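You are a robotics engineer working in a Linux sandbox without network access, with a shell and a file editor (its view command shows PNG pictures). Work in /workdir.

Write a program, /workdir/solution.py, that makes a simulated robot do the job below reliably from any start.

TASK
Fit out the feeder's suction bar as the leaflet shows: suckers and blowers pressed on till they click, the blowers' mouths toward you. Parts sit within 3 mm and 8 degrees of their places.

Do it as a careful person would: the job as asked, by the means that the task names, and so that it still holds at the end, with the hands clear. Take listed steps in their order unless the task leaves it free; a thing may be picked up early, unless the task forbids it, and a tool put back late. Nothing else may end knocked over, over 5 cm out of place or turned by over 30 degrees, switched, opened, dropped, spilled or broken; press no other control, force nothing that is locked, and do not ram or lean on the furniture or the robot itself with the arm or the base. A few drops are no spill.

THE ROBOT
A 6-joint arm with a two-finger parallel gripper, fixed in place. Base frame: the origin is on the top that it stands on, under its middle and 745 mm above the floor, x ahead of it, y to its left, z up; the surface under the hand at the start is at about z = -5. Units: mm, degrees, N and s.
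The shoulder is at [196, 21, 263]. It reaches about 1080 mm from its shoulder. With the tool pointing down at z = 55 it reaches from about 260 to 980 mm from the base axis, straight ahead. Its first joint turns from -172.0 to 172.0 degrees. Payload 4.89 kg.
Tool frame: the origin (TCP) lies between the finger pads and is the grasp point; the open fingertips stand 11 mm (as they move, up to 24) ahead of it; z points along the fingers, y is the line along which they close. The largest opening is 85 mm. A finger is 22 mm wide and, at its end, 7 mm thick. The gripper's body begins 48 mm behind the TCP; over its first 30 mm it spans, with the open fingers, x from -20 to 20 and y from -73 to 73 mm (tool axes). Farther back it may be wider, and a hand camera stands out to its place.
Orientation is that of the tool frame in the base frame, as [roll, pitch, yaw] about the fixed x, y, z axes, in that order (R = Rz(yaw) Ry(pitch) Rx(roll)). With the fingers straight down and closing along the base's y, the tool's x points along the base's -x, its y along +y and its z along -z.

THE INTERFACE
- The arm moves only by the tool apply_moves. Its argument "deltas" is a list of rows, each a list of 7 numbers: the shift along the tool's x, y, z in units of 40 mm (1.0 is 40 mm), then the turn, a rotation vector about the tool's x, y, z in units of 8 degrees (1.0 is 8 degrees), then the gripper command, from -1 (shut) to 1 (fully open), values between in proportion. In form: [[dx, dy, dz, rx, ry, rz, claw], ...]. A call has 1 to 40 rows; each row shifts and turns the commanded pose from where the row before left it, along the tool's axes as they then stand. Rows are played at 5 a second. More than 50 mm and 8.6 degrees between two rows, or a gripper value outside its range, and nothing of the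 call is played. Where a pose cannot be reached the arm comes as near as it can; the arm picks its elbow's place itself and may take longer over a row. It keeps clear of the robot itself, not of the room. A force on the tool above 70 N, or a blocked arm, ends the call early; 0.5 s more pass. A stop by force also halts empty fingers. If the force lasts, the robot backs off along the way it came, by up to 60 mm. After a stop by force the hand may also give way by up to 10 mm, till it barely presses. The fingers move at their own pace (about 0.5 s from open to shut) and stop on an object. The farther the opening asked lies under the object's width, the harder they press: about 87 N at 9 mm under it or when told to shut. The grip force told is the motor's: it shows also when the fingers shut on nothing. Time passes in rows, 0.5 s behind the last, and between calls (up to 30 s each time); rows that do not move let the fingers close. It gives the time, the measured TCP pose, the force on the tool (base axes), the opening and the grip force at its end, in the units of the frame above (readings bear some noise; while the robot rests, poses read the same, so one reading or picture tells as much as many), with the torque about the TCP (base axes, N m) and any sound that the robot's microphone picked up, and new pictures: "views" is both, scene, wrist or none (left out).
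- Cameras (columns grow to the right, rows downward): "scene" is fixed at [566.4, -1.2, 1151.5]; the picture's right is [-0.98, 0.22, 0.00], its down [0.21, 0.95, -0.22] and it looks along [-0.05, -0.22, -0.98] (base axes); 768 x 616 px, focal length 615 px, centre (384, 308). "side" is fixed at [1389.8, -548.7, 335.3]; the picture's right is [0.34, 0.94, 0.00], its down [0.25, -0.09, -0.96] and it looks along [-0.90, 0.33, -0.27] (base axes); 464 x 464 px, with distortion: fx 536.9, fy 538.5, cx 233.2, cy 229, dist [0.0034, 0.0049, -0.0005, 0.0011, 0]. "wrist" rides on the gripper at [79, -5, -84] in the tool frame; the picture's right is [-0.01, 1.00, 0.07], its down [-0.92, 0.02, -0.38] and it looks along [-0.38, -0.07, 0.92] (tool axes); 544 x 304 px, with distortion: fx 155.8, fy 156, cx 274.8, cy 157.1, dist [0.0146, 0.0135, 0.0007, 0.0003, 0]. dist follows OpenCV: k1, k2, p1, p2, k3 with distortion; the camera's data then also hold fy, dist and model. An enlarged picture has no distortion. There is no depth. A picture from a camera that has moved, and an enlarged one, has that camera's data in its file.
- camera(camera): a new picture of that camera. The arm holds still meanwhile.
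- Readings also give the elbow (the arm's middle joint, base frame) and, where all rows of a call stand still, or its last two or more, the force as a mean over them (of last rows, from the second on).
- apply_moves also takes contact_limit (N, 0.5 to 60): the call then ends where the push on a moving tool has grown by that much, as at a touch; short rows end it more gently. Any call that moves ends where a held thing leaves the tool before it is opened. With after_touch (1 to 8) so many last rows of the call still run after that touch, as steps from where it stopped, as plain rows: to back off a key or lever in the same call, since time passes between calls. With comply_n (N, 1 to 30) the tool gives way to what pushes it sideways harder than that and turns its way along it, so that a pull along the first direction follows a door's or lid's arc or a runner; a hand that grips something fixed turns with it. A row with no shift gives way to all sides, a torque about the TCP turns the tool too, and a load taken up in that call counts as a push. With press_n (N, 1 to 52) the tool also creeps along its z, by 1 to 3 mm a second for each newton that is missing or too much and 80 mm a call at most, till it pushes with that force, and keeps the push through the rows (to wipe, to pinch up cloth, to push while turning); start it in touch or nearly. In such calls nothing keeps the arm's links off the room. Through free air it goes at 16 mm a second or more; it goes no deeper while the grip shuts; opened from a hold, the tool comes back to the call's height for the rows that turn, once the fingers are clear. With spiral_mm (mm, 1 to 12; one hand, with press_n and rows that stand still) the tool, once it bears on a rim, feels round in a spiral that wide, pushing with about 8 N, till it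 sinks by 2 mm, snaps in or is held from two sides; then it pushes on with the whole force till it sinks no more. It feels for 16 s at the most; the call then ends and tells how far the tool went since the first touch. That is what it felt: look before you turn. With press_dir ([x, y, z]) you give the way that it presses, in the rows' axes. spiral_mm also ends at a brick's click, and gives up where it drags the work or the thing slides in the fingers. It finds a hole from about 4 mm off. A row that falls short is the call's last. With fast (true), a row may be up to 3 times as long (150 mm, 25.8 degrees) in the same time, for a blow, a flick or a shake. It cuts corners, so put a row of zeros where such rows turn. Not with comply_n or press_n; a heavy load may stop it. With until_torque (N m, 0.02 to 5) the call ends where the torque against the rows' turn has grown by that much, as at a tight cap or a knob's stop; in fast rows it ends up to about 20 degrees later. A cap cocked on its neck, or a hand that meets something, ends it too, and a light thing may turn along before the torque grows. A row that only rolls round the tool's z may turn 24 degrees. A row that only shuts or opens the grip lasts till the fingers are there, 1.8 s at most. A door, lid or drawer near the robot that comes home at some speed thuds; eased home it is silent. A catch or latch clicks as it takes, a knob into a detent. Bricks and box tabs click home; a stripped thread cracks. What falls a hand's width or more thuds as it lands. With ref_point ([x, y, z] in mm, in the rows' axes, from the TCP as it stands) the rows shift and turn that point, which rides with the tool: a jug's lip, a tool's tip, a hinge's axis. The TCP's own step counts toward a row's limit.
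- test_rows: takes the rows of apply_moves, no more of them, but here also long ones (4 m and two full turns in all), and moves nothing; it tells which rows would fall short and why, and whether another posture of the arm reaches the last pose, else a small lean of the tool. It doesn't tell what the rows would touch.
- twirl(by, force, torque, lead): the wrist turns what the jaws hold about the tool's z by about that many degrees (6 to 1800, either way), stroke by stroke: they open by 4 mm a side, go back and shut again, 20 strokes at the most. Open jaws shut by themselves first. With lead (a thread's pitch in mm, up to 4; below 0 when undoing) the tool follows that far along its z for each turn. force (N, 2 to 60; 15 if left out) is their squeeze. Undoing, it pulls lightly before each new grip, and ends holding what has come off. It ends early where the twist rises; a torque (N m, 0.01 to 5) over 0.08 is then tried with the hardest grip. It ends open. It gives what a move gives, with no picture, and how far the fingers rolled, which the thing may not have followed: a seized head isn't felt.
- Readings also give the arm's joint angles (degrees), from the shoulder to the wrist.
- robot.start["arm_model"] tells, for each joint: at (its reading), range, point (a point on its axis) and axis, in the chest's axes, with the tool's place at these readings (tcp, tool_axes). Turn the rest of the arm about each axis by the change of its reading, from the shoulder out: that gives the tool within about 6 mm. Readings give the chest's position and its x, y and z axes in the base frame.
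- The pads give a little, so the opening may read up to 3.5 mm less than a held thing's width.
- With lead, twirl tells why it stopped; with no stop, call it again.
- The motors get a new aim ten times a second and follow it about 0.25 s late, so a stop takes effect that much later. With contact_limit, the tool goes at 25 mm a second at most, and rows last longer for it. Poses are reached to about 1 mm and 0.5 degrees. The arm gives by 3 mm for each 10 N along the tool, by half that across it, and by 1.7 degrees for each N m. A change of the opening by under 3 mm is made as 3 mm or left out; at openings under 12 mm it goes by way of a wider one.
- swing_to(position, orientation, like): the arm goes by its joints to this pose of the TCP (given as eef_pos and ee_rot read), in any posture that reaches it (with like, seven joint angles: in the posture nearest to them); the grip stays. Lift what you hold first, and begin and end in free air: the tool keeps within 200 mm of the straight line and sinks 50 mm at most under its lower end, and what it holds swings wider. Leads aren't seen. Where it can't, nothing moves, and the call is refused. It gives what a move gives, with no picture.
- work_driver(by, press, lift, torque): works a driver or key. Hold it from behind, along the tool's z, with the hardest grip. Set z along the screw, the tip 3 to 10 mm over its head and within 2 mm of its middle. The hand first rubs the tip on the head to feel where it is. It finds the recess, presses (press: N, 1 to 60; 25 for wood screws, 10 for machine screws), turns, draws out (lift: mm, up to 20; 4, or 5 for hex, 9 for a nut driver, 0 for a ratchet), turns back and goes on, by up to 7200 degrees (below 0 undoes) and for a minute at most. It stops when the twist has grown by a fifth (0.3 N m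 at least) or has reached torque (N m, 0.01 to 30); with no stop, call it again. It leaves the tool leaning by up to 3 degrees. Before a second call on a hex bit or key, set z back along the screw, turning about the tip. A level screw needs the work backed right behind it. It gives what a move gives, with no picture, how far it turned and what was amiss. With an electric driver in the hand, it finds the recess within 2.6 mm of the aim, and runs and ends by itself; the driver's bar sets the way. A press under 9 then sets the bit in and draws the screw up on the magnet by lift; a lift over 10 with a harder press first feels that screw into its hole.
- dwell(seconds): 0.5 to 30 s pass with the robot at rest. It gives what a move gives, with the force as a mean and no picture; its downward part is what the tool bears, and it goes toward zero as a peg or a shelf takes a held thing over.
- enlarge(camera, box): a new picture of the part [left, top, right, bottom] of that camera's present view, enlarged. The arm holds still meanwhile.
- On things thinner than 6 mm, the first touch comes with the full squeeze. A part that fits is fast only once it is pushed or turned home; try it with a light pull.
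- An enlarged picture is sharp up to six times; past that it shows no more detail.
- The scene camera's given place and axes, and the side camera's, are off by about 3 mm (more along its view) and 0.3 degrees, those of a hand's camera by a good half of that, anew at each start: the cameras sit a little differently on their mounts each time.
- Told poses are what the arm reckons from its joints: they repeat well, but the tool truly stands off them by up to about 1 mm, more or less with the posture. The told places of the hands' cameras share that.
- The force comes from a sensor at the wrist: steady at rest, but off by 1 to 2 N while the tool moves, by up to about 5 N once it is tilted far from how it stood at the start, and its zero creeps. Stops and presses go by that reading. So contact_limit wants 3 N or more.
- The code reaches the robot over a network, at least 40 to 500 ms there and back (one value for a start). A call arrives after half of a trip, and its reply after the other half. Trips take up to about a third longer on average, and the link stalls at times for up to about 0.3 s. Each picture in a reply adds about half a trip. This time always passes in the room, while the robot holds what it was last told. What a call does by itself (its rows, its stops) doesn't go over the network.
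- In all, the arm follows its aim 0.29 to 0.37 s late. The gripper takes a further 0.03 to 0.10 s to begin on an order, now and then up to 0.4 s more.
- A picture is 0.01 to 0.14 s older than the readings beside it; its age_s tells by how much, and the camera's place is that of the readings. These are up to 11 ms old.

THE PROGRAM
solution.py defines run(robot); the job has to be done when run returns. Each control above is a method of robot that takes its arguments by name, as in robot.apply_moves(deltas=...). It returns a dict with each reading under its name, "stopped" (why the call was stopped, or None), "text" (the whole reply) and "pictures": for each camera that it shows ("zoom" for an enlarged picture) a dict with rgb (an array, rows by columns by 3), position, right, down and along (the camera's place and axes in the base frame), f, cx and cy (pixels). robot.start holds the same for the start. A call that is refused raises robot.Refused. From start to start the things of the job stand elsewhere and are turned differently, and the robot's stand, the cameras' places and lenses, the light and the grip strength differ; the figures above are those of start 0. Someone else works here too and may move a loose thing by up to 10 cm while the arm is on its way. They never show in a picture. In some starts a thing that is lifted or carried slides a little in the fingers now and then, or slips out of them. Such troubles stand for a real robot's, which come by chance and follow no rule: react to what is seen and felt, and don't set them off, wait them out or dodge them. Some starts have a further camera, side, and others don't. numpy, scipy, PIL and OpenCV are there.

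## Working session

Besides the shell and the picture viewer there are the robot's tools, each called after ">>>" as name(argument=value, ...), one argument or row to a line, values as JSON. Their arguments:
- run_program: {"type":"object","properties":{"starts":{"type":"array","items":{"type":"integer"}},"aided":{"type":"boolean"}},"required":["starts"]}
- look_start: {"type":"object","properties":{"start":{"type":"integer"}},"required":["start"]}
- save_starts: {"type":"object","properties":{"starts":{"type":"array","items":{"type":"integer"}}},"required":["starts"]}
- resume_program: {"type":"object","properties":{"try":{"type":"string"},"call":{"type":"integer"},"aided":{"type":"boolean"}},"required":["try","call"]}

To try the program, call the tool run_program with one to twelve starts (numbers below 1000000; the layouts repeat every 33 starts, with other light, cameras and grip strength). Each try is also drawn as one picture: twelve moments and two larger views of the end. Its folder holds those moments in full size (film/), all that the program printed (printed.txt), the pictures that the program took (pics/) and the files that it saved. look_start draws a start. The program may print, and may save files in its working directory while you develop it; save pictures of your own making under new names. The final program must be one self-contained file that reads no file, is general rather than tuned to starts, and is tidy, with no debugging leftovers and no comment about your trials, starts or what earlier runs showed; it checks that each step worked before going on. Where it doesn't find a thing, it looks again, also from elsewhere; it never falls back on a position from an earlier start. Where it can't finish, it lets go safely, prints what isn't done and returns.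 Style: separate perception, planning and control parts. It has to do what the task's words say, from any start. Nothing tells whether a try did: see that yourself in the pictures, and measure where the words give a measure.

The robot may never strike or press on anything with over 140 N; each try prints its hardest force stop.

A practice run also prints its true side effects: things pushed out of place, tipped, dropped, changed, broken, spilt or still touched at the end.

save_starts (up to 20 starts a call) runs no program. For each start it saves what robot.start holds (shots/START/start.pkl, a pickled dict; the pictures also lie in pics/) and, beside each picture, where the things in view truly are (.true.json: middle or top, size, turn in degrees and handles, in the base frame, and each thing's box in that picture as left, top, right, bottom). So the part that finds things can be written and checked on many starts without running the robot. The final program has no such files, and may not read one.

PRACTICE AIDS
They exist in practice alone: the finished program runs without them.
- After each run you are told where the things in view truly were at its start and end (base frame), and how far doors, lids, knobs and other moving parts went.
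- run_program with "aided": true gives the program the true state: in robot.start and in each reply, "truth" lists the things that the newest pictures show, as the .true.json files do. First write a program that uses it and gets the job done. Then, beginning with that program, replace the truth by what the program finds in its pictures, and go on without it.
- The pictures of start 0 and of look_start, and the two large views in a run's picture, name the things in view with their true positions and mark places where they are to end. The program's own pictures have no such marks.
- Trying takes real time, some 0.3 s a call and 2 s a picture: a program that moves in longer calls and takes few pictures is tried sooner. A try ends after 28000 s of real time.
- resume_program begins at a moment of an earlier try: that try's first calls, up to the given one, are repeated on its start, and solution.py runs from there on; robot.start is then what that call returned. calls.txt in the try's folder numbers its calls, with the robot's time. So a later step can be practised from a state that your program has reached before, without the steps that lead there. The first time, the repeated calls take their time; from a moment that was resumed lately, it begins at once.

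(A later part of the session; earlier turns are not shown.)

```bash
cd /workdir; cat src/14_arm.py src/20_view.py; cat dev/common.py dev/slips.py tools/cases.py tools/plansim.py
```

```text
FULL_OPENING, FINGER_HALF_WIDTH, FINGER_REACH = 85.0, 11.0, 24.0
STAND_PLATE = Box(np.eye(4), (-122, -222, 55), (154, 130, 102))
STAND = (STAND_PLATE, Box(np.eye(4), (-122, -122, -20), (122, 122, 55)),
         Capsule((-80, -170, 100), (-80, -170, 1200), 40), Capsule((60, 0, 150), (60, 0, 280), 75))


@lru_cache
def finger_boxes(opening):
    """The pads, their backings and the linkage behind them, in tool axes."""
    inner = opening / 2
    tip = np.interp(opening, (30, 50, 70, FULL_OPENING), (FINGER_REACH, 21.7, 17, 11))
    spans = [(FINGER_HALF_WIDTH, inner, inner + 7, tip, tip - 38), (8, inner, inner + 13, tip - 3, tip - 38),
             (19.5, inner, inner + 15, tip - 37, tip - 78), (14, inner, inner + 31, tip - 42, tip - 60),
             (14, inner, inner + 42, tip - 60, tip - 78), (20, 0, 61 + 0.3 * inner, tip - 76, -100)]
    return [Box(np.eye(4), (-x, side * y0, z0), (x, side * y1, z1))
            for x, y0, y1, z0, z1 in spans for side in (1, -1)]


class Hand:
    """The gripper's shape, with the camera on one side and a housing on the other."""

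    def __init__(self, camera_pose):
        self.camera_pose = camera_pose
        self.eye = camera_pose[:3, 3]
        camera = self.eye - 16 * camera_pose[:3, 2]
        housing = Box(np.eye(4), (-57, -18, -73), (-20, 18, -120)).surface(12)
        self._rigid = np.vstack([np.c_[housing, np.zeros(len(housing))], [[*camera, 24]],
                                 Capsule(camera, (35, 0, -125), 12).balls(),
                                 Capsule((0, 0, -120), (0, 0, -200), 43).balls()])
        self._balls = {}

    def balls(self, opening):
        """Rows of centre and radius that cover the hand, in tool axes."""
        opening = round(opening)
        if opening not in self._balls:
            skin = np.vstack([box.surface(5 if k < 4 else 11) for k, box in enumerate(finger_boxes(opening))])
            self._balls[opening] = np.vstack([np.c_[skin, np.zeros(len(skin))], self._rigid])
        return self._balls[opening]

    @staticmethod
    def blockers(pose, opening):
        return [Box(pose @ box.pose, -box.half - 1, box.half + 1) for box in finger_boxes(round(opening))]


class Kinematics:
    """The six-joint arm, elbow up, with its lengths taken from the robot's own arm model."""
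    MOVING = [0, 1, 3, 4, 5, 6]

    def __init__(self, start):
        model = start["arm_model"]
        point, across = np.array(model["point"], float), np.array(model["axis"][1])
        self.root = point[0] + start["chest position"]
        self.upper, self.fore = (np.linalg.norm(np.cross(point[k + 1] - point[k], across)) for k in (2, 3))
        self.shoulder_side, self.fore_side, self.wrist_side = ((point[k] - point[0]) @ across for k in (1, 4, 5))
        to_tool, tool_axis = model["tcp"] - point[5], np.array(model["axis"][6])
        self.hand = to_tool @ tool_axis
        self.wrist = np.linalg.norm(np.cross(to_tool, tool_axis))
        self.limits = np.array(model["range"], float)[self.MOVING] + [4, -4]
        self.limits[2] = 14, 153     # keep away from the stretched and the folded elbow
        self.limits[4] = 22, 158     # and from the stretched wrist

    def _chain(self, joints):
        """The arm plane's normal, elbow and forearm's end in that plane, and the tool's pose."""
        swing, shoulder, elbow, nod, sway, roll = joints
        plane = shift(self.root) @ turn(Z * swing)
        at_elbow = plane @ turn(Y * shoulder) @ shift(Z * self.upper)
        at_wrist = at_elbow @ turn(Y * elbow) @ shift(Z * self.fore)
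        tool = (at_wrist @ turn(Y * -nod) @ shift((self.wrist, self.wrist_side, 0)) @ turn(X * (90 - sway))
                @ turn(Y * 180) @ turn(Z * roll) @ shift(Z * self.hand))
        return plane[:3, 1], at_elbow[:3, 3], at_wrist[:3, 3], tool

    def pose(self, joints):
        return self._chain(joints)[3]

    def links(self, joints):
        """Shoulder, upper arm, forearm, elbow and the three wrist housings."""
        side, elbow, wrist, tool = self._chain(joints)
        corner, head = wrist + side * self.wrist_side, apply(tool, -Z * self.hand)
        return [Capsule(self.root, self.root + side * (self.shoulder_side + 20), 66),
                Capsule(self.root + side * self.shoulder_side, elbow + side * self.shoulder_side, 58),
                Capsule(elbow + side * self.fore_side, wrist + side * self.fore_side, 48),
                Capsule(elbow, elbow + side * (self.shoulder_side + 12), 66),
                Capsule(wrist - side * 25, corner, 46),
                Capsule(corner + unit(corner - head) * 30, head, 46),
                Capsule(head - tool[:3, 2] * 30, head + tool[:3, 2] * 40, 46)]

    def joints(self, pose):
        """The joint angles that reach a pose, or None."""
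        x_axis, z_axis = pose[:3, 0], pose[:3, 2]
        head = pose[:3, 3] - z_axis * self.hand - self.root
        radius = np.hypot(*head[:2])
        if radius < self.wrist_side + 40:
            return None
        swing = np.arctan2(head[1], head[0]) - np.arcsin(self.wrist_side / radius)
        out, side = np.array([np.cos(swing), np.sin(swing), 0]), np.array([-np.sin(swing), np.cos(swing), 0])
        pitch = np.arctan2(-z_axis @ out, -z_axis[2])
        link = out * np.cos(pitch) - Z * np.sin(pitch)
        wrist = head - link * self.wrist
        u, v = wrist @ out, wrist[2]
        bend = (u * u + v * v - self.upper ** 2 - self.fore ** 2) / (2 * self.upper * self.fore)
        if abs(bend) > 1:
            return None
        elbow = np.arccos(bend)
        shoulder = np.arctan2(u, v) - np.arctan2(self.fore * np.sin(elbow), self.upper + self.fore * bend)
        joints = np.degrees([swing, shoulder, elbow, shoulder + elbow - pitch,
                             np.arccos(np.clip(z_axis @ side, -1, 1)),
                             np.arctan2(pose[:3, 1] @ link, -x_axis @ link)])
        return joints if np.all((joints > self.limits[:, 0]) & (joints < self.limits[:, 1])) else None

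    def within_reach(self, position, nearest, farthest):
        """The position moved straight toward or away from the first joint into a range of distances."""
        out = (position - self.root) * (1, 1, 0)
        return position - out + unit(out) * np.clip(np.linalg.norm(out), nearest, farthest)


# ======================================================================================
# Perception
# ======================================================================================


class View:
    """One picture with its camera; offset corrects the camera's place, in its own axes.

    It holds on to the large images derived from it, so a view that is kept for long is worked on in copies.
    """

    def __init__(self, picture, offset=(0.0, 0.0, 0.0), blockers=(), bench_tint=None):
        self.rgb = np.asarray(picture["rgb"])
        self.size = np.array(self.rgb.shape[1::-1])
        self.axes = np.column_stack([picture["right"], picture["down"], picture["along"]])
        self.eye = np.asarray(picture["position"], float) + self.axes @ offset
        self.focal = np.array([picture["f"], picture.get("fy", picture["f"])], float)
        self.centre = np.array([picture["cx"], picture["cy"]]) - 0.5
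        self.dist = picture.get("dist")
        self.blockers, self.bench_tint = list(blockers), bench_tint

    def project(self, points):
        local = (np.asarray(points, float) - self.eye) @ self.axes
        flat = np.clip(local[..., :2] / np.maximum(local[..., 2:], 1e-3), -50, 50)
        if self.dist is not None:
            k1, k2, p1, p2, k3 = self.dist
            x, y = flat[..., 0], flat[..., 1]
            r2 = np.minimum(x * x + y * y, 1.3 * np.sum((self.size / 2 / self.focal) ** 2))
            gain = 1 + r2 * (k1 + r2 * (k2 + r2 * k3))
            flat = np.stack([x * gain + 2 * p1 * x * y + p2 * (r2 + 2 * x * x),
                             y * gain + 2 * p2 * x * y + p1 * (r2 + 2 * y * y)], -1)
        return flat * self.focal + self.centre

    def on_level(self, pixels, z):
        """Where the rays through these pixels meet the level plane at height z."""
        flat = (np.asarray(pixels, float) - self.centre) / self.focal
        if self.dist is not None:
            flat = cv2.undistortPoints(flat.reshape(-1, 1, 2), np.eye(3),
                                       np.asarray(self.dist, float)).reshape(flat.shape)
        rays = flat @ self.axes[:, :2].T + self.axes[:, 2]
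        return self.eye + rays * (z - self.eye[2]) / np.minimum(rays[..., 2:], -1e-3)

    def pixels_per_mm(self, point):
        return self.focal[0] / max((point - self.eye) @ self.axes[:, 2], 1.0)

    def shows(self, points, others=()):
        """Whether points lie in the picture, hidden neither by the robot nor by some other things."""
        pixels = self.project(points)
        shown = np.all((pixels > 2) & (pixels < self.size - 3), -1)
        for thing in (*self.blockers, *others):
            shown &= ~thing.hides(self.eye, points)
        return shown

    def trace(self, pose, contour):
        """Pixels and unit normals of a contour that stands at a pose, and how long each piece appears."""
        pixels = self.project(apply(pose, contour[:, :3]))
        along = self.project(apply(pose, contour[:, :3] + 0.1 * contour[:, 3:])) - pixels
        return pixels, unit(np.c_[-along[:, 1], along[:, 0]]), np.linalg.norm(along, axis=1)

    @cached_property
    def tone(self):
        """Logarithmic colours, in which an edge's contrast does not depend on the light."""
        return cv2.GaussianBlur(np.log(self.rgb.astype(np.float32) + 40), (0, 0), 0.8)

    @cached_property
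    def tint(self):
        """Logarithmic colours less their brightness, which are much the same in light and shade."""
        colour = np.log(cv2.GaussianBlur(self.rgb.astype(np.float32), (0, 0), 1.5) + 5)
        return colour - colour.mean(2, keepdims=True)

    @cached_property
    def bench_likeness(self):
        """How much each pixel has the bench's tint, which may differ a little from picture to picture."""
        some = self.tint[::4, ::4].reshape(-1, 3)
        alike = some[np.linalg.norm(some - self.bench_tint, axis=1) < 0.09]
        here = np.median(alike, 0) if len(alike) > 0.2 * len(some) else self.bench_tint
        return likeness(self.tint, here)

    @cached_property
    def bench_colour(self):
        return np.average(self.rgb.reshape(-1, 3), 0, self.bench_likeness.ravel() + 1e-3)

    @cached_property
    def colours(self):
        return colour_evidence(self, self.bench_colour)

    @cached_property
    def slope(self):
        xx, _, yy = gradient_tensor(self.tone)
        return np.sqrt(xx + yy)

    @cached_property
    def detail(self):
        """The tone without its gentle changes, such as shadows and sheen."""
        return self.tone - cv2.GaussianBlur(self.tone, (0, 0), 4)

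    @cached_property
    def gradients(self):
        return gradient_tensor(self.detail)

    @cached_property
    def grain(self):
        """Typical gradient where there is no edge."""
        xx, _, yy = self.gradients
        return max(float(np.sqrt(np.median(xx + yy))), 0.003)

    @cached_property
    def edge_field(self):
        """Edge direction as cosine and sine of twice its angle, fading to zero on plain ground."""
        xx, xy, yy = self.gradients
        return np.dstack([xx - yy, 2 * xy]) * (self.clearness / (xx + yy + 1e-9))[..., None]

    @cached_property
    def sharp_slope(self):
        xx, _, yy = self.gradients
        return np.minimum(np.sqrt(xx + yy), self.slope)

    @cached_property
    def clearness(self):
        return self.sharp_slope ** 2 / (self.sharp_slope ** 2 + (3 * self.grain) ** 2)

    @cached_property
    def blurred_edges(self):
        """The edge field as a function of the blur in pixels."""
        field = self.edge_field
        return lru_cache(4)(lambda pixels: cv2.GaussianBlur(field, (0, 0), max(pixels, 0.5)))


def likeness(tints, tint):
    return 1 - ramp(np.linalg.norm(tints - np.float32(tint), axis=-1), 0.05, 0.10)


def gradient_tensor(image):
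    gx, gy = (cv2.Scharr(image, cv2.CV_32F, *order, scale=1 / 32) for order in ((1, 0), (0, 1)))
    return (gx * gx).sum(2), (gx * gy).sum(2), (gy * gy).sum(2)


def doubled(normals):
    """Cosine and sine of twice the angle of some unit vectors."""
    return np.c_[normals[:, 0] ** 2 - normals[:, 1] ** 2, 2 * normals[:, 0] * normals[:, 1]]


def sample(image, pixels):
    """Bilinear values of an image at an array of pixels."""
    flat = np.asarray(pixels, np.float32).reshape(-1, 2)
    rows = np.pad(flat, ((0, -len(flat) % 1024), (0, 0))).reshape(-1, 1024, 2)
    values = cv2.remap(image, rows, None, cv2.INTER_LINEAR, borderMode=cv2.BORDER_REPLICATE)
    return values.reshape(-1, *image.shape[2:])[:len(flat)].reshape(pixels.shape[:-1] + image.shape[2:])


def best_shift(view, pose, contour, shifts, blur):
    """The shift of a pose that lays its contour best on edges of the same direction, and its score."""
    _, normals, shares = view.trace(pose, contour)
    wanted = doubled(normals) * (shares / shares.sum())[:, None]
    field = view.blurred_edges(round(blur * view.pixels_per_mm(pose[:3, 3]), 1))
    pixels = view.project(apply(pose, contour[:, :3]) + shifts[:, None])
    scores = (sample(field, pixels) * wanted).sum((1, 2))
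    return shifts[scores.argmax()], scores.max()


def lattice(*axes):
    """All sums of steps along some directions, each given as (direction, reach, step)."""
    runs = [np.arange(-(reach // step), reach // step + 1)[:, None] * step * direction
            for direction, reach, step in axes]
    return np.array([sum(steps) for steps in itertools.product(*runs)])


def find_edges(view, pixels, normals, reach):
    """Distance along each normal to the likeliest edge, and a weight for that edge's clearness."""
    count = int(np.ceil(reach)) + 2
    offsets = np.arange(-count, count + 1)
    across = pixels[:, None] + offsets[:, None] * normals[:, None]
    tones, field = sample(view.tone, across), sample(view.edge_field, across[:, 2:-2])
    slope = np.linalg.norm(tones[:, 2:] - tones[:, :-2], axis=2) / 2
    before, middle, after = slope[:, :-2], slope[:, 1:-1], slope[:, 2:]
    clear = np.linalg.norm(field, axis=2) * ramp((unit(field) * doubled(normals)[:, None]).sum(2), 0.4, 0.8)
    merit = clear * np.sqrt(middle) * np.exp(-(offsets[2:-2] / reach) ** 2)
    merit *= (middle >= before) & (middle > after)
    pick = np.arange(len(pixels)), merit.argmax(1)
    bend = np.maximum(2 * middle[pick] - before[pick] - after[pick], 1e-9)
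    found = offsets[2:-2][pick[1]] + np.clip((after[pick] - before[pick]) / (2 * bend), -0.5, 0.5)
    return found, clear[pick] * (merit[pick] > 0)


def robust_step(misses, weights, parameters, spreads, usual_miss):
    """One Gauss-Newton step that plays down large misses and draws the parameters toward zero."""
    now, pull = misses(parameters), 0.3
    slopes = np.column_stack([(misses(parameters + 0.01 * step) - now) / 0.01 for step in np.diag(spreads)])
    change = np.zeros(len(spreads))
    for _ in range(8):
        trusted = slopes.T * weights ** 2 / (1 + ((now + slopes @ change) / usual_miss) ** 2)
        change = -np.linalg.solve(trusted @ slopes + pull * np.eye(len(spreads)),
                                  trusted @ now + pull * parameters / spreads)
    return parameters + change * spreads


def share_found(found, normals, lengths):
    """The share of a contour that was found, less if its edges of some one direction were not."""
    facing = 1.01 + doubled(unit(normals)) @ circle((0, 0, 0), 1, 8)[:, :2].T
    least = min(np.average(found, weights=lengths * column) for column in facing.T)
    return (np.average(found, weights=lengths) + least) / 2


def fit_contours(views, contour_in, pose_in, spreads, reaches):
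    """Fit parameters so that contours lie on the edges in some views.

    pose_in(parameters, view) places the model, contour_in(pose, view) gives what is visible of it.
    The parameters start at zero and are expected within their spreads. Edges are sought within
    each of the reaches in turn. Returns the parameters and the share of contour found on an edge.
    """
    spreads = np.asarray(spreads, float)
    parameters, support = np.zeros(len(spreads)), 0.0
    for reach in reaches:
        matches = []
        for view in views:
            pose = pose_in(parameters, view)
            contour = contour_in(pose, view)
            if len(contour) >= 12:
                density = view.pixels_per_mm(apply(pose, contour[:, :3].mean(0)))
                pixels, normals, lengths = view.trace(pose, contour)
                found, weights = find_edges(view, pixels, normals, max(reach * density, 2.0))
                matches.append((view, contour[:, :3], pixels + found[:, None] * normals,
                                normals / density, weights, lengths))
        if not matches:
            return parameters, 0.0

        def misses(values):
            return np.concatenate([((view.project(apply(pose_in(values, view), points)) - goals) * across).sum(1)
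                                   for view, points, goals, across, *_ in matches])

        normals, weights, lengths = (np.concatenate([match[k] for match in matches]) for k in (3, 4, 5))
        parameters = robust_step(misses, weights, parameters, spreads, max(reach / 4, 0.3 / density))
        support = share_found(weights * (np.abs(misses(parameters)) < max(0.35, 0.8 / density)), normals, lengths)
    return parameters, support


import pickle, time, os
np.set_printoptions(precision=1,suppress=True,linewidth=190)
NOW=[0.0]; TRUTH=[]; _LOG=[]; _N=[0]; _CASES=[]
def log(*a):
    with open('log.txt','a') as f: print('%5.0f'%NOW[0],*a,file=f)
_print=print
def print(*a,**k):
    if 'file' not in k: log('PRINT',*a)
    _print(*a,**k)
def desc(pose,bar):
    return 'yaw %.0f lean %.0f'%(wrap(azimuth(pose[:3,1])+90-azimuth(bar.pose[:3,0])),np.degrees(np.arcsin(pose[2,0])))
def err(part):
    if not part: return ''
    c=apply(part.frame,(8,0,10)) if part.kind.has_mouth else part.middle
    ts=[t for t in TRUTH if t['name']==part.kind.name]
    if not ts: return ''
    t=min(ts,key=lambda t:np.linalg.norm(c-t['centre']))
    return 'ERR %s tilt %.0f/%s'%(c-t['centre'],part.tilt,t['tilt'])+(' yaw %.0f/%s'%(azimuth(part.pose[:3,0]),t['yaw']) if part.kind.has_mouth else '')
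def note_fit(view,part,support,others):
    _N[0]+=1
    im=np.ascontiguousarray(view.rgb[:,:,::-1]).copy()
    if part:
        for u,v in np.round(view.project(apply(part.frame,shown_contour(part,view,others)[:,:3]))).astype(int): im[v,u]=(0,255,0)
    cv2.putText(im,'%d %.2f'%(_N[0],support),(5,20),0,0.7,(0,255,255),2)
    cv2.imwrite('fit%03d.jpg'%_N[0],im)
    log('      fit%03d'%_N[0],part and part.kind.colour,'sup %.2f'%support,part and (bool(has_colour(view,part,others)),round(part.tilt)))
def encv(view):
    v={k:getattr(view,k) for k in('size','axes','eye','focal','centre','dist','bench_tint')}; v['png']=cv2.imencode('.png',view.rgb)[1]
    v['boxes']=[(b.pose,b.half) for b in view.blockers if isinstance(b,Box)]; v['caps']=[(b.start,b.end,b.radius) for b in view.blockers if isinstance(b,Capsule)]
    return v
def _record(f):
    def g(view,*a):
        def enc(x):
            if isinstance(x,Part): return ('part',x.kind.name,x.pose,x.scale)
            if isinstance(x,Bar): return ('bar',x.pose,x.scale)
            if isinstance(x,Kind): return ('kind',x.name)
            if isinstance(x,Seat): return ('seat',x.x)
            if isinstance(x,list): return [enc(y) for y in x]
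            return x
        v=encv(view)
        with open('cases.pkl','ab') as h: pickle.dump((f.__name__,_N[0]+1,v,[enc(x) for x in a],list(TRUTH)),h)
        return f(view,*a)
    return g
find_resting,find_held,find_seated,bar_offset=map(_record,(find_resting,find_held,find_seated,bar_offset))
def patch(robot):
    p=robot.start.setdefault('pictures',{})
    if 'wrist' not in p or 'scene' not in p:
        for c in('scene','wrist'):
            r=robot.camera(camera=c); p[c]=r['pictures'][c]
        if 'eef_pos' not in robot.start:
            r=robot.dwell(seconds=0.5)
            robot.start.update({k:v for k,v in r.items() if k!='pictures'})
_D=[0]
def dump(arm,**more):
    w=arm.world; _D[0]+=1
    if _D[0]>3: return
    P=lambda p:(p.kind.name,p.pose,p.scale)
    hm=w.height_map and (w.height_map.origin,w.height_map.heights,w.height_map.field.astype(np.float16))
    pickle.dump(dict(start={k:arm.robot.start[k] for k in('arm_model','chest position')},cam=w.hand.camera_pose,bar=w.bar and (w.bar.pose,w.bar.scale),hm=hm,loose=[P(p) for p in w.loose],seated=[(s.x,P(p)) for (k,s),p in w.seated.items()],pose=arm.pose,joints=arm.joints,load=arm.load and (P(arm.load.part),arm.load.width),**more),open('dump%d.pkl'%_D[0],'wb'))
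def rss():
    import resource
    return resource.getrusage(resource.RUSAGE_SELF).ru_maxrss//1024, resource.getrlimit(resource.RLIMIT_AS), resource.getrlimit(resource.RLIMIT_CPU)
_follow=Arm.follow; _left=[5]; _rng=[]
def _dropping(self,poses,rest=0,**o):
    if not _rng: _rng.append(np.random.default_rng(int(abs(self.world.hand.eye[0])*1000)))
    if self.load and len(poses)>5 and not o and _left[0] and _rng[0].random()<0.36:
        _left[0]-=1; k=_rng[0].integers(2,len(poses)); _follow(self,poses[:k])
        a=self.asked_opening; log('DROP',self.load.part.kind.colour,apply(inverse(self.world.bar.pose),self.position))
        self.set_opening(self.load.width+8); self.set_opening(a); self.stopped='dropped for a test %d'%_left[0]
        return False
    return _follow(self,poses,rest,**o)
Arm.follow=_dropping
def log(*a): pass
def note_fit(*a): pass
KINDS={k.name:k for k in LEAFLET_ORDER}
def decv(v):
    return View(dict(rgb=cv2.imdecode(v['png'],1),right=v['axes'][:,0],down=v['axes'][:,1],along=v['axes'][:,2],position=v['eye'],f=v['focal'][0],fy=v['focal'][1],cx=v['centre'][0]+.5,cy=v['centre'][1]+.5,dist=v['dist']),blockers=[Box(p,-h,h) for p,h in v['boxes']]+[Capsule(*c) for c in v.get('caps',[])],bench_tint=v.get('bench_tint'))
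def cases(d):
    def dec(x):
        if isinstance(x,list): return [dec(y) for y in x]
        if isinstance(x,tuple):
            return {'part':lambda:Part(KINDS[x[1]],x[2],x[3]),'bar':lambda:Bar(x[1],x[2]),'kind':lambda:KINDS[x[1]],'seat':lambda:[s for s in SEATS if s.x==x[1]][0]}[x[0]]()
        return x
    out=[]
    with open(d+'/cases.pkl','rb') as f:
        while True:
            try: name,n,v,a,T=pickle.load(f)
            except EOFError: break
            view=decv(v)
            out.append((name,n,view,[dec(x) for x in a],T))
    return out
def crop(view,part,r=22,size=400,contour=True):
    c=view.project(part.middle); h=r*view.pixels_per_mm(part.middle); up=size/2/h
    M=np.array([[up,0,size/2-c[0]*up],[0,up,size/2-c[1]*up]])
    im=cv2.warpAffine(view.rgb[:,:,::-1].copy(),M,(size,size),flags=cv2.INTER_CUBIC)
    if contour:
        for p in view.project(apply(part.frame,shown_contour(part,view,[])[:,:3])):
            u,v=np.round(M@np.r_[p,1]).astype(int)
            if 0<=u<size-1 and 0<=v<size-1: im[v,u]=(255,0,255); im[v,u+1]=(255,0,255)
    return im
def undump(f):
    D=pickle.load(open(f,'rb')); P=lambda t:Part(KINDS[t[0]],t[1],t[2])
    w=World(Kinematics(D['start']),Hand(D['cam'])); w.bar=D['bar'] and Bar(*D['bar'])
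    if D['hm']:
        w.height_map=HeightMap.__new__(HeightMap); w.height_map.origin,w.height_map.heights,w.height_map.field=D['hm'][0],D['hm'][1],D['hm'][2].astype(float)
    w.loose=[P(t) for t in D['loose']]; w.seated={(KINDS[t[0]],[s for s in SEATS if s.x==x][0]):P(t) for x,t in D['seated']}
    D['load']=D['load'] and Load(P(D['load'][0]),D['load'][1])
    return w,D
def seat_upto(w,kind):
    for k in LEAFLET_ORDER:
        if k is kind: break
        w.loose=[p for p in w.loose if p.kind is not k]
        for s in k.seats: w.seated[k,s]=Part(k,w.bar.home(k,s),w.bar.scale)
def draw_world(w,f,spots=()):
    h=w.height_map; im=cv2.applyColorMap(np.uint8(h.heights/330*255),cv2.COLORMAP_VIRIDIS); im=cv2.resize(im,None,fx=4,fy=4,interpolation=0)
    P=lambda p:tuple(int(v) for v in ((p-h.origin)[1::-1]/10*4+2))
    for b in w.bar.boxes: cv2.polylines(im,[cv2.convexHull(np.array([P(c) for c in b.corners()]))],True,(255,255,255))
    cv2.polylines(im,[cv2.convexHull(np.array([P(c) for c in STAND_PLATE.corners()]))],True,(0,0,0))
    for p in w.loose: cv2.circle(im,P(p.middle),4,(0,0,255),-1)
    for c,s in spots: cv2.putText(im,'%d'%c,P(s),0,0.3,(0,255,255))
    cv2.imwrite(f,im)
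# usage: plansim.py seed n mode dumps... : planner dead ends for random part poses
exec(open('tools/ld.py').read()); exec(open('tools/cases.py').read())
import time
rng=np.random.default_rng(int(sys.argv[1])); N=int(sys.argv[2]); mode=sys.argv[3]
def settle(part,w):
    best=None
    for rest in resting_poses(part.kind):
        for flip in ((0,180) if part.kind.reversible else (0,)):
            q=part.turned(part.pose[:3,0]*flip)
            m=angle_between(q.pose[2,:3],rest[2,:3]) if part.kind.has_mouth else abs(q.tilt-angle_between(rest[:3,2],Z))
            if best is None or m<best[0]: best=(m,rest,q)
    _,rest,q=best
    yaw=azimuth(q.axis) if abs(rest[2,2])<0.9 else azimuth(q.pose[:3,0])-azimuth(rest[:3,0])
    return Part.resting(part.kind,rest,np.r_[q.grip_point[:2],w.bar.bench_level],yaw,part.scale)
def play(w,kind,pose):
    steps=[]
    def go(goal,op,held=None):
        nonlocal pose
        r=route(w,pose,w.kinematics.joints(pose),goal,op,held); pose=goal
        return r is not None
    for _ in range(7):
        g=choose_grasp(w,kind,pose)
        if g is None: return steps+['NO GRASP']
        if not go(g.hover,g.opening): return steps+['NO ROUTE IN']
        pose=plan_lift(w,g)[1][-1]; w.loose.remove(g.part)
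        pl=(g.part.kind is kind and plan_seating(w,g.load,pose)[1]) or plan_set_down(w,g.load,pose)[1]
        if pl is None: return steps+['NO PLACE']
        if not go(shift(Z*pl.descent)@pl.pose,g.width,g.load.part): return steps+['NO ROUTE ON']
        pose=pl.pose@shift(-Z*HOVER); part=g.load.part.at(pl.pose@g.load.part.pose)
        if pl.seat:
            w.seated[kind,pl.seat]=part
            if kind.has_mouth:
                for _ in range(6):
                    a=w.bar.misfit(part,pl.seat)[1]
                    if abs(a)<3: break
                    s=plan_twist(w,part,a,pose)
                    if s is None: return steps+['NO TWIST']
                    part=w.seated[kind,pl.seat]=part.at(s.poses[-1]@inverse(s.poses[0])@part.pose); steps.append('tw')
                else: return steps+['TWIST LOOP']
            if plan_press(w,part.top,0 if kind.has_mouth else 20,pose,part) is None: return steps+['NO PRESS']
            return steps+['ok']
        part=settle(part,w); w.loose.append(part); steps.append('%s%d'%(part.kind.colour[:3],round(part.tilt)))
    return steps+['LOOP']
if __name__=='__main__':
  for f in sys.argv[4:]:
    w0,D=undump(f); spots=[p.middle for p in w0.loose]; loose0=list(w0.loose); out=[]
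    for i in range(N):
        w=w0; w.loose=list(loose0); w.seated={}
        kind=BLOWER if mode=='red' else LEAFLET_ORDER[rng.integers(4 if mode=='up' else 5)]
        seat_upto(w,kind); w.loose=[p for p in w.loose if p.kind is not kind]
        s=kind.seats[rng.integers(2)]; w.seated[kind,s]=Part(kind,w.bar.home(kind,s),w.bar.scale)
        R=resting_poses(kind); ri=rng.integers(2) if mode=='red' else 0 if mode=='up' else rng.integers(1,len(R))
        while True:
            c=(spots[rng.integers(len(spots))] if mode!='drop' or rng.random()<.5 else apply(w.bar.pose,(s.x*-1,0,0)))+rng.normal(0,35,3); c[2]=w.bar.bench_level
            yaw=rng.uniform(0,360); p=Part.resting(kind,R[ri],c,yaw,w.bar.scale)
            if min(t.distance(p.points).min() for t in w.parts()+w.bar.boxes+list(STAND[:2]))>(2 if mode=='drop' else 5) and min(t.distance(p.points+Z*25).min() for t in w.bar.boxes)>0 and w.height_map.distance(p.points).min()>8 and STAND_PLATE.distance(p.points+Z*70).min()>0: break
        w.loose.append(p); t=time.time(); r=play(w,kind,D['pose'])
        if r[-1]!='ok': print(f[5:-10],kind.colour,'rest',ri,'at',c[:2].round(1).tolist(),'yaw %.1f'%yaw,'bar',apply(inverse(w.bar.pose),c)[:2].round(),'taken',s.x,r,'%.0fs'%(time.time()-t),flush=True)
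        out.append((r[-1]=='ok',len(r),time.time()-t))
    print(f[5:-10],'ok %.2f steps %.1f time %.0f'%tuple(np.mean(out,0)),flush=True)
```

```bash
cd /workdir; ls runs | tail -30; grep -n "DROP\|PRINT" runs/037_start48/log.txt | tail -20; tail -60 runs/037_start48/log.txt | cut -c1-200
```

```text
033_start17
033_start18
033_start19
033_start5
033_start7
034_start16
034_start18
034_start19
035_start33
035_start34
035_start35
035_start36
035_start37
035_start39
035_start41
035_start42
035_start45
035_start52
036_start34
036_start35
036_start36
036_start39
037_start38
037_start40
037_start43
037_start44
037_start47
037_start48
037_start67
037_start68
176:  486 PRINT red blower: dropped for a test 4
177:  486 PRINT a red blower slipped out of the fingers
185:  517 DROP red [-103.3  -25.3  114.4]
187:  521 PRINT red blower: dropped for a test 3
188:  521 PRINT a red blower slipped out of the fingers
196:  543 DROP red [ -73.  -103.8  112.4]
198:  546 PRINT red blower: dropped for a test 2
199:  546 PRINT a red blower slipped out of the fingers
207:  594 DROP red [ 10.7 -70.7  36.6]
208:  597 PRINT red blower: dropped for a test 1
209:  597 PRINT a red blower slipped out of the fingers
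248:  766 PRINT red blower: none is in sight and within reach
251:  786 PRINT red blower: none is in sight and within reach
258:  827 PRINT red blower: none is in sight and within reach
275:  869 PRINT red blower: none is in sight and within reach
298:  916 PRINT red blower: none is in sight and within reach
317:  956 PRINT red blower: none is in sight and within reach
340: 1004 PRINT red blower: none is in sight and within reach
341: 1004 PRINT stopping: gave up on the red blowers
343: 1006 PRINT not done: a red blower is not put on
  884       fit076 red sup 0.38 (True, 90)
  884    lead wrist red [ 643. -142.] merit 0.38 ERR [-1.2  0.1 -2.2] tilt 90/96 yaw 50/11.0
  884       fit077 red sup 0.39 (True, 90)
  884    lead wrist red [ 645. -142.] merit 0.39 ERR [-1.2  0.2 -2.2] tilt 90/96 yaw 50/11.0
  884       fit078 red sup 0.39 (True, 90)
  884    lead wrist red [ 647. -142.] merit 0.39 ERR [-1.2  0.2 -2.2] tilt 90/96 yaw 50/11.0
  898       fit079 red sup 0.52 (True, 90)
  898    lead scene red [ 647. -138.] merit 0.52 ERR [-2.   1.5 -2.2] tilt 90/96 yaw 52/11.0
  904       fit080 red sup 0.52 (True, 90)
  904    lead scene red [ 647. -138.] merit 0.52 ERR [-2.1  1.5 -2.2] tilt 90/96 yaw 52/11.0
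  909       fit081 red sup 0.46 (True, 90)
  909    lead wrist red [ 645. -138.] merit 0.46 ERR [ 1.   1.2 -2.2] tilt 90/96 yaw 55/11.0
  916       fit082 red sup 0.42 (True, 90)
  916    lead wrist red [ 645. -138.] merit 0.42 ERR [-0.4 -0.1 -2.2] tilt 90/96 yaw 49/11.0
  916 PRINT red blower: none is in sight and within reach
  916       fit083 red sup 0.50 (True, 90)
  916    lead scene red [ 645. -138.] merit 0.50 ERR [-2.1  1.5 -2.2] tilt 90/96 yaw 52/11.0
  916       fit084 red sup 0.43 (True, 90)
  916    lead wrist red [ 653. -138.] merit 0.43 ERR [-0.6 -0.1 -2.2] tilt 90/96 yaw 49/11.0
  926       fit085 red sup 0.51 (True, 90)
  926    lead scene red [ 645. -138.] merit 0.51 ERR [-2.1  1.5 -2.2] tilt 90/96 yaw 52/11.0
  932       fit086 red sup 0.41 (True, 90)
  932    lead wrist red [ 643. -140.] merit 0.41 ERR [-1.1  0.4 -2.2] tilt 90/96 yaw 50/11.0
  932       fit087 red sup 0.39 (True, 90)
  932    lead wrist red [ 645. -140.] merit 0.39 ERR [-1.   0.2 -2.2] tilt 90/96 yaw 51/11.0
  932       fit088 red sup 0.41 (True, 90)
  932    lead wrist red [ 647. -140.] merit 0.41 ERR [-1.1  0.3 -2.2] tilt 90/96 yaw 50/11.0
  945       fit089 red sup 0.52 (True, 90)
  945    lead scene red [ 647. -138.] merit 0.52 ERR [-2.1  1.5 -2.2] tilt 90/96 yaw 52/11.0
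  951       fit090 red sup 0.53 (True, 90)
  951    lead scene red [ 647. -138.] merit 0.53 ERR [-2.1  1.5 -2.2] tilt 90/96 yaw 52/11.0
  956       fit091 red sup 0.49 (True, 90)
  956    lead wrist red [ 645. -138.] merit 0.49 ERR [ 1.1  1.  -2.2] tilt 90/96 yaw 56/11.0
  956 PRINT red blower: none is in sight and within reach
  956       fit092 red sup 0.50 (True, 90)
  956    lead scene red [ 647. -138.] merit 0.50 ERR [-2.1  1.5 -2.2] tilt 90/96 yaw 52/11.0
  956       fit093 red sup 0.47 (True, 90)
  956    lead wrist red [ 643. -136.] merit 0.47 ERR [ 1.   1.1 -2.2] tilt 90/96 yaw 55/11.0
  966       fit094 red sup 0.53 (True, 90)
  966    lead scene red [ 645. -138.] merit 0.53 ERR [-2.1  1.4 -2.2] tilt 90/96 yaw 52/11.0
  971       fit095 red sup 0.39 (True, 90)
  971    lead wrist red [ 641. -140.] merit 0.39 ERR [-1.   0.2 -2.2] tilt 90/96 yaw 50/11.0
  971       fit096 red sup 0.39 (True, 90)
  971    lead wrist red [ 643. -140.] merit 0.39 ERR [-1.1  0.3 -2.2] tilt 90/96 yaw 50/11.0
  971       fit097 red sup 0.39 (True, 90)
  971    lead wrist red [ 645. -140.] merit 0.39 ERR [-1.1  0.4 -2.2] tilt 90/96 yaw 51/11.0
  971       fit098 red sup 0.40 (True, 90)
  971    lead wrist red [ 647. -140.] merit 0.40 ERR [-1.1  0.3 -2.2] tilt 90/96 yaw 50/11.0
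  985       fit099 red sup 0.53 (True, 90)
  985    lead scene red [ 647. -138.] merit 0.53 ERR [-2.1  1.5 -2.2] tilt 90/96 yaw 52/11.0
  991       fit100 red sup 0.53 (True, 90)
  991    lead scene red [ 647. -138.] merit 0.53 ERR [-2.1  1.5 -2.2] tilt 90/96 yaw 52/11.0
  996       fit101 red sup 0.43 (True, 90)
  996    lead wrist red [ 647. -138.] merit 0.43 ERR [ 0.9  1.  -2.2] tilt 90/96 yaw 56/11.0
 1004       fit102 red sup 0.44 (True, 90)
 1004    lead wrist red [ 647. -138.] merit 0.44 ERR [-0.4 -0.2 -2.2] tilt 90/96 yaw 49/11.0
 1004 PRINT red blower: none is in sight and within reach
 1004 PRINT stopping: gave up on the red blowers
 1006 END clicks 5 rss (292, (-1, -1), (-1, -1))
 1006 PRINT not done: a red blower is not put on
```

```bash
cd /workdir; grep -n "DROP\|PRINT" runs/037_start47/log.txt | tail -12; ls runs/037_start47 | grep -v fit; grep -h -B6 "slipped out" runs/03[0-5]*/log.txt | grep -v "fit0\|fit1" | cut -c1-170 | head -90
```

```text
65:  164 DROP brass [-54.1  -9.1  69.9]
66:  168 PRINT long brass sleeve: dropped for a test 3
67:  168 PRINT a long brass sleeve slipped out of the fingers
134:  284 PRINT long brass sleeve: none is in sight and within reach
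171:  366 PRINT long brass sleeve: none is in sight and within reach
208:  455 PRINT long brass sleeve: none is in sight and within reach
243:  508 PRINT long brass sleeve: none is in sight and within reach
276:  566 PRINT long brass sleeve: none is in sight and within reach
311:  622 PRINT long brass sleeve: none is in sight and within reach
344:  678 PRINT long brass sleeve: none is in sight and within reach
345:  678 PRINT stopping: gave up on the long brass sleeves
347:  680 PRINT not done: a long brass sleeve is not put on; a short steel sleeve is not put on; a short steel sleeve is not put on; a big black sucker is not put on; a big black sucker is not put on; a small blue sucker is not put on; a small blue sucker is not put on; a red blower is not put on; a red blower is not put on
calls.txt
cases.pkl
dump1.pkl
dump2.pkl
dump3.pkl
film
film.png
log.txt
pics
printed.txt
solution.py
  385    hover [ -7.7 689.7   4.6] moved [-0.2 -0.9  0. ] merit 0.84 ERR [ 0.3 -0.3 -0.4] tilt 0/0
  397    grip 21.9 of 26.5, 7 N [-1.1 -1.2  2. ]
  398 deliver 25 yaw -165 lean 0 descent 33.5
  401    !! ['heard: thud'] stopped in row 13: the held thing left the tool; the commanded pose is now the measured on
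  401 PRINT small blue sucker: stopped in row 13: the held thing left the tool; the commanded pose is now the measured one
  401 PRINT a small blue sucker slipped out of the fingers
--
  181    seated: height 0.5 angle -0.0 ERR [ 0.3 -0.4 -0.3] tilt 0/0
  181 fetch steel [ 936.7 -395.1    2.9] tilt 0 yaw -75 lean -20 w 18
  192    hover [ 934.4 -396.2    2.9] moved [-2.2 -1.1  0. ] merit 0.81 ERR [ 0.4 -0.2 -0.1] tilt 0/0
  204    grip 17.6 of 17.7, 31 N [-0.5  0.2 -0.5]
  205    !! [] stopped in row 3: the held thing left the tool; the commanded pose is now the measured one
  205 PRINT a short steel sleeve slipped out of the fingers
--
   62    lead wrist red [330. -78.] merit 0.68 ERR [-0.3  0.2 -0.1] tilt 90/90 yaw -42/139.0
   62 fetch brass [414.3 -93.7   4.9] tilt 0 yaw -120 lean 0 w 22
   90    hover [414.  -93.5   4.9] moved [-0.3  0.2  0. ] merit 0.72 ERR [-0.  -0.5 -0.1] tilt 0/0
  105    grip 21.6 of 21.9, 20 N [-0.3 -0.1 -0. ]
  107    !! [] stopped in row 3: the held thing left the tool; the commanded pose is now the measured one
  107 PRINT a long brass sleeve slipped out of the fingers
--
  598    seated: height -0.5 angle -1.0 
  598 fetch red [ 554.9 -403.3   -0.7] tilt 90 yaw -45 lean 10 w 32
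  605    hover [ 554.9 -403.7   -0.7] moved [-0.  -0.3  0. ] merit 0.55 
  618    grip 31.6 of 32.1, 36 N [-0.2  0.3  0.5]
  619 PRINT a red blower slipped out of the fingers
--
  186    hover [390.3 289.3  -1. ] moved [-2.1  1.2  0. ] merit 0.72 ERR [-0.7  0.3  0. ] tilt 0/0
  194    grip 17.3 of 17.6, 21 N [0.2 0.4 1.1]
  195 deliver -25 yaw -180 lean 0 descent 49.5
  199    !! ['heard: thud'] stopped in row 14: the held thing left the tool; the commanded pose is now the measured on
  199 PRINT short steel sleeve: stopped in row 14: the held thing left the tool; the commanded pose is now the measured one
  199 PRINT a short steel sleeve slipped out of the fingers
```

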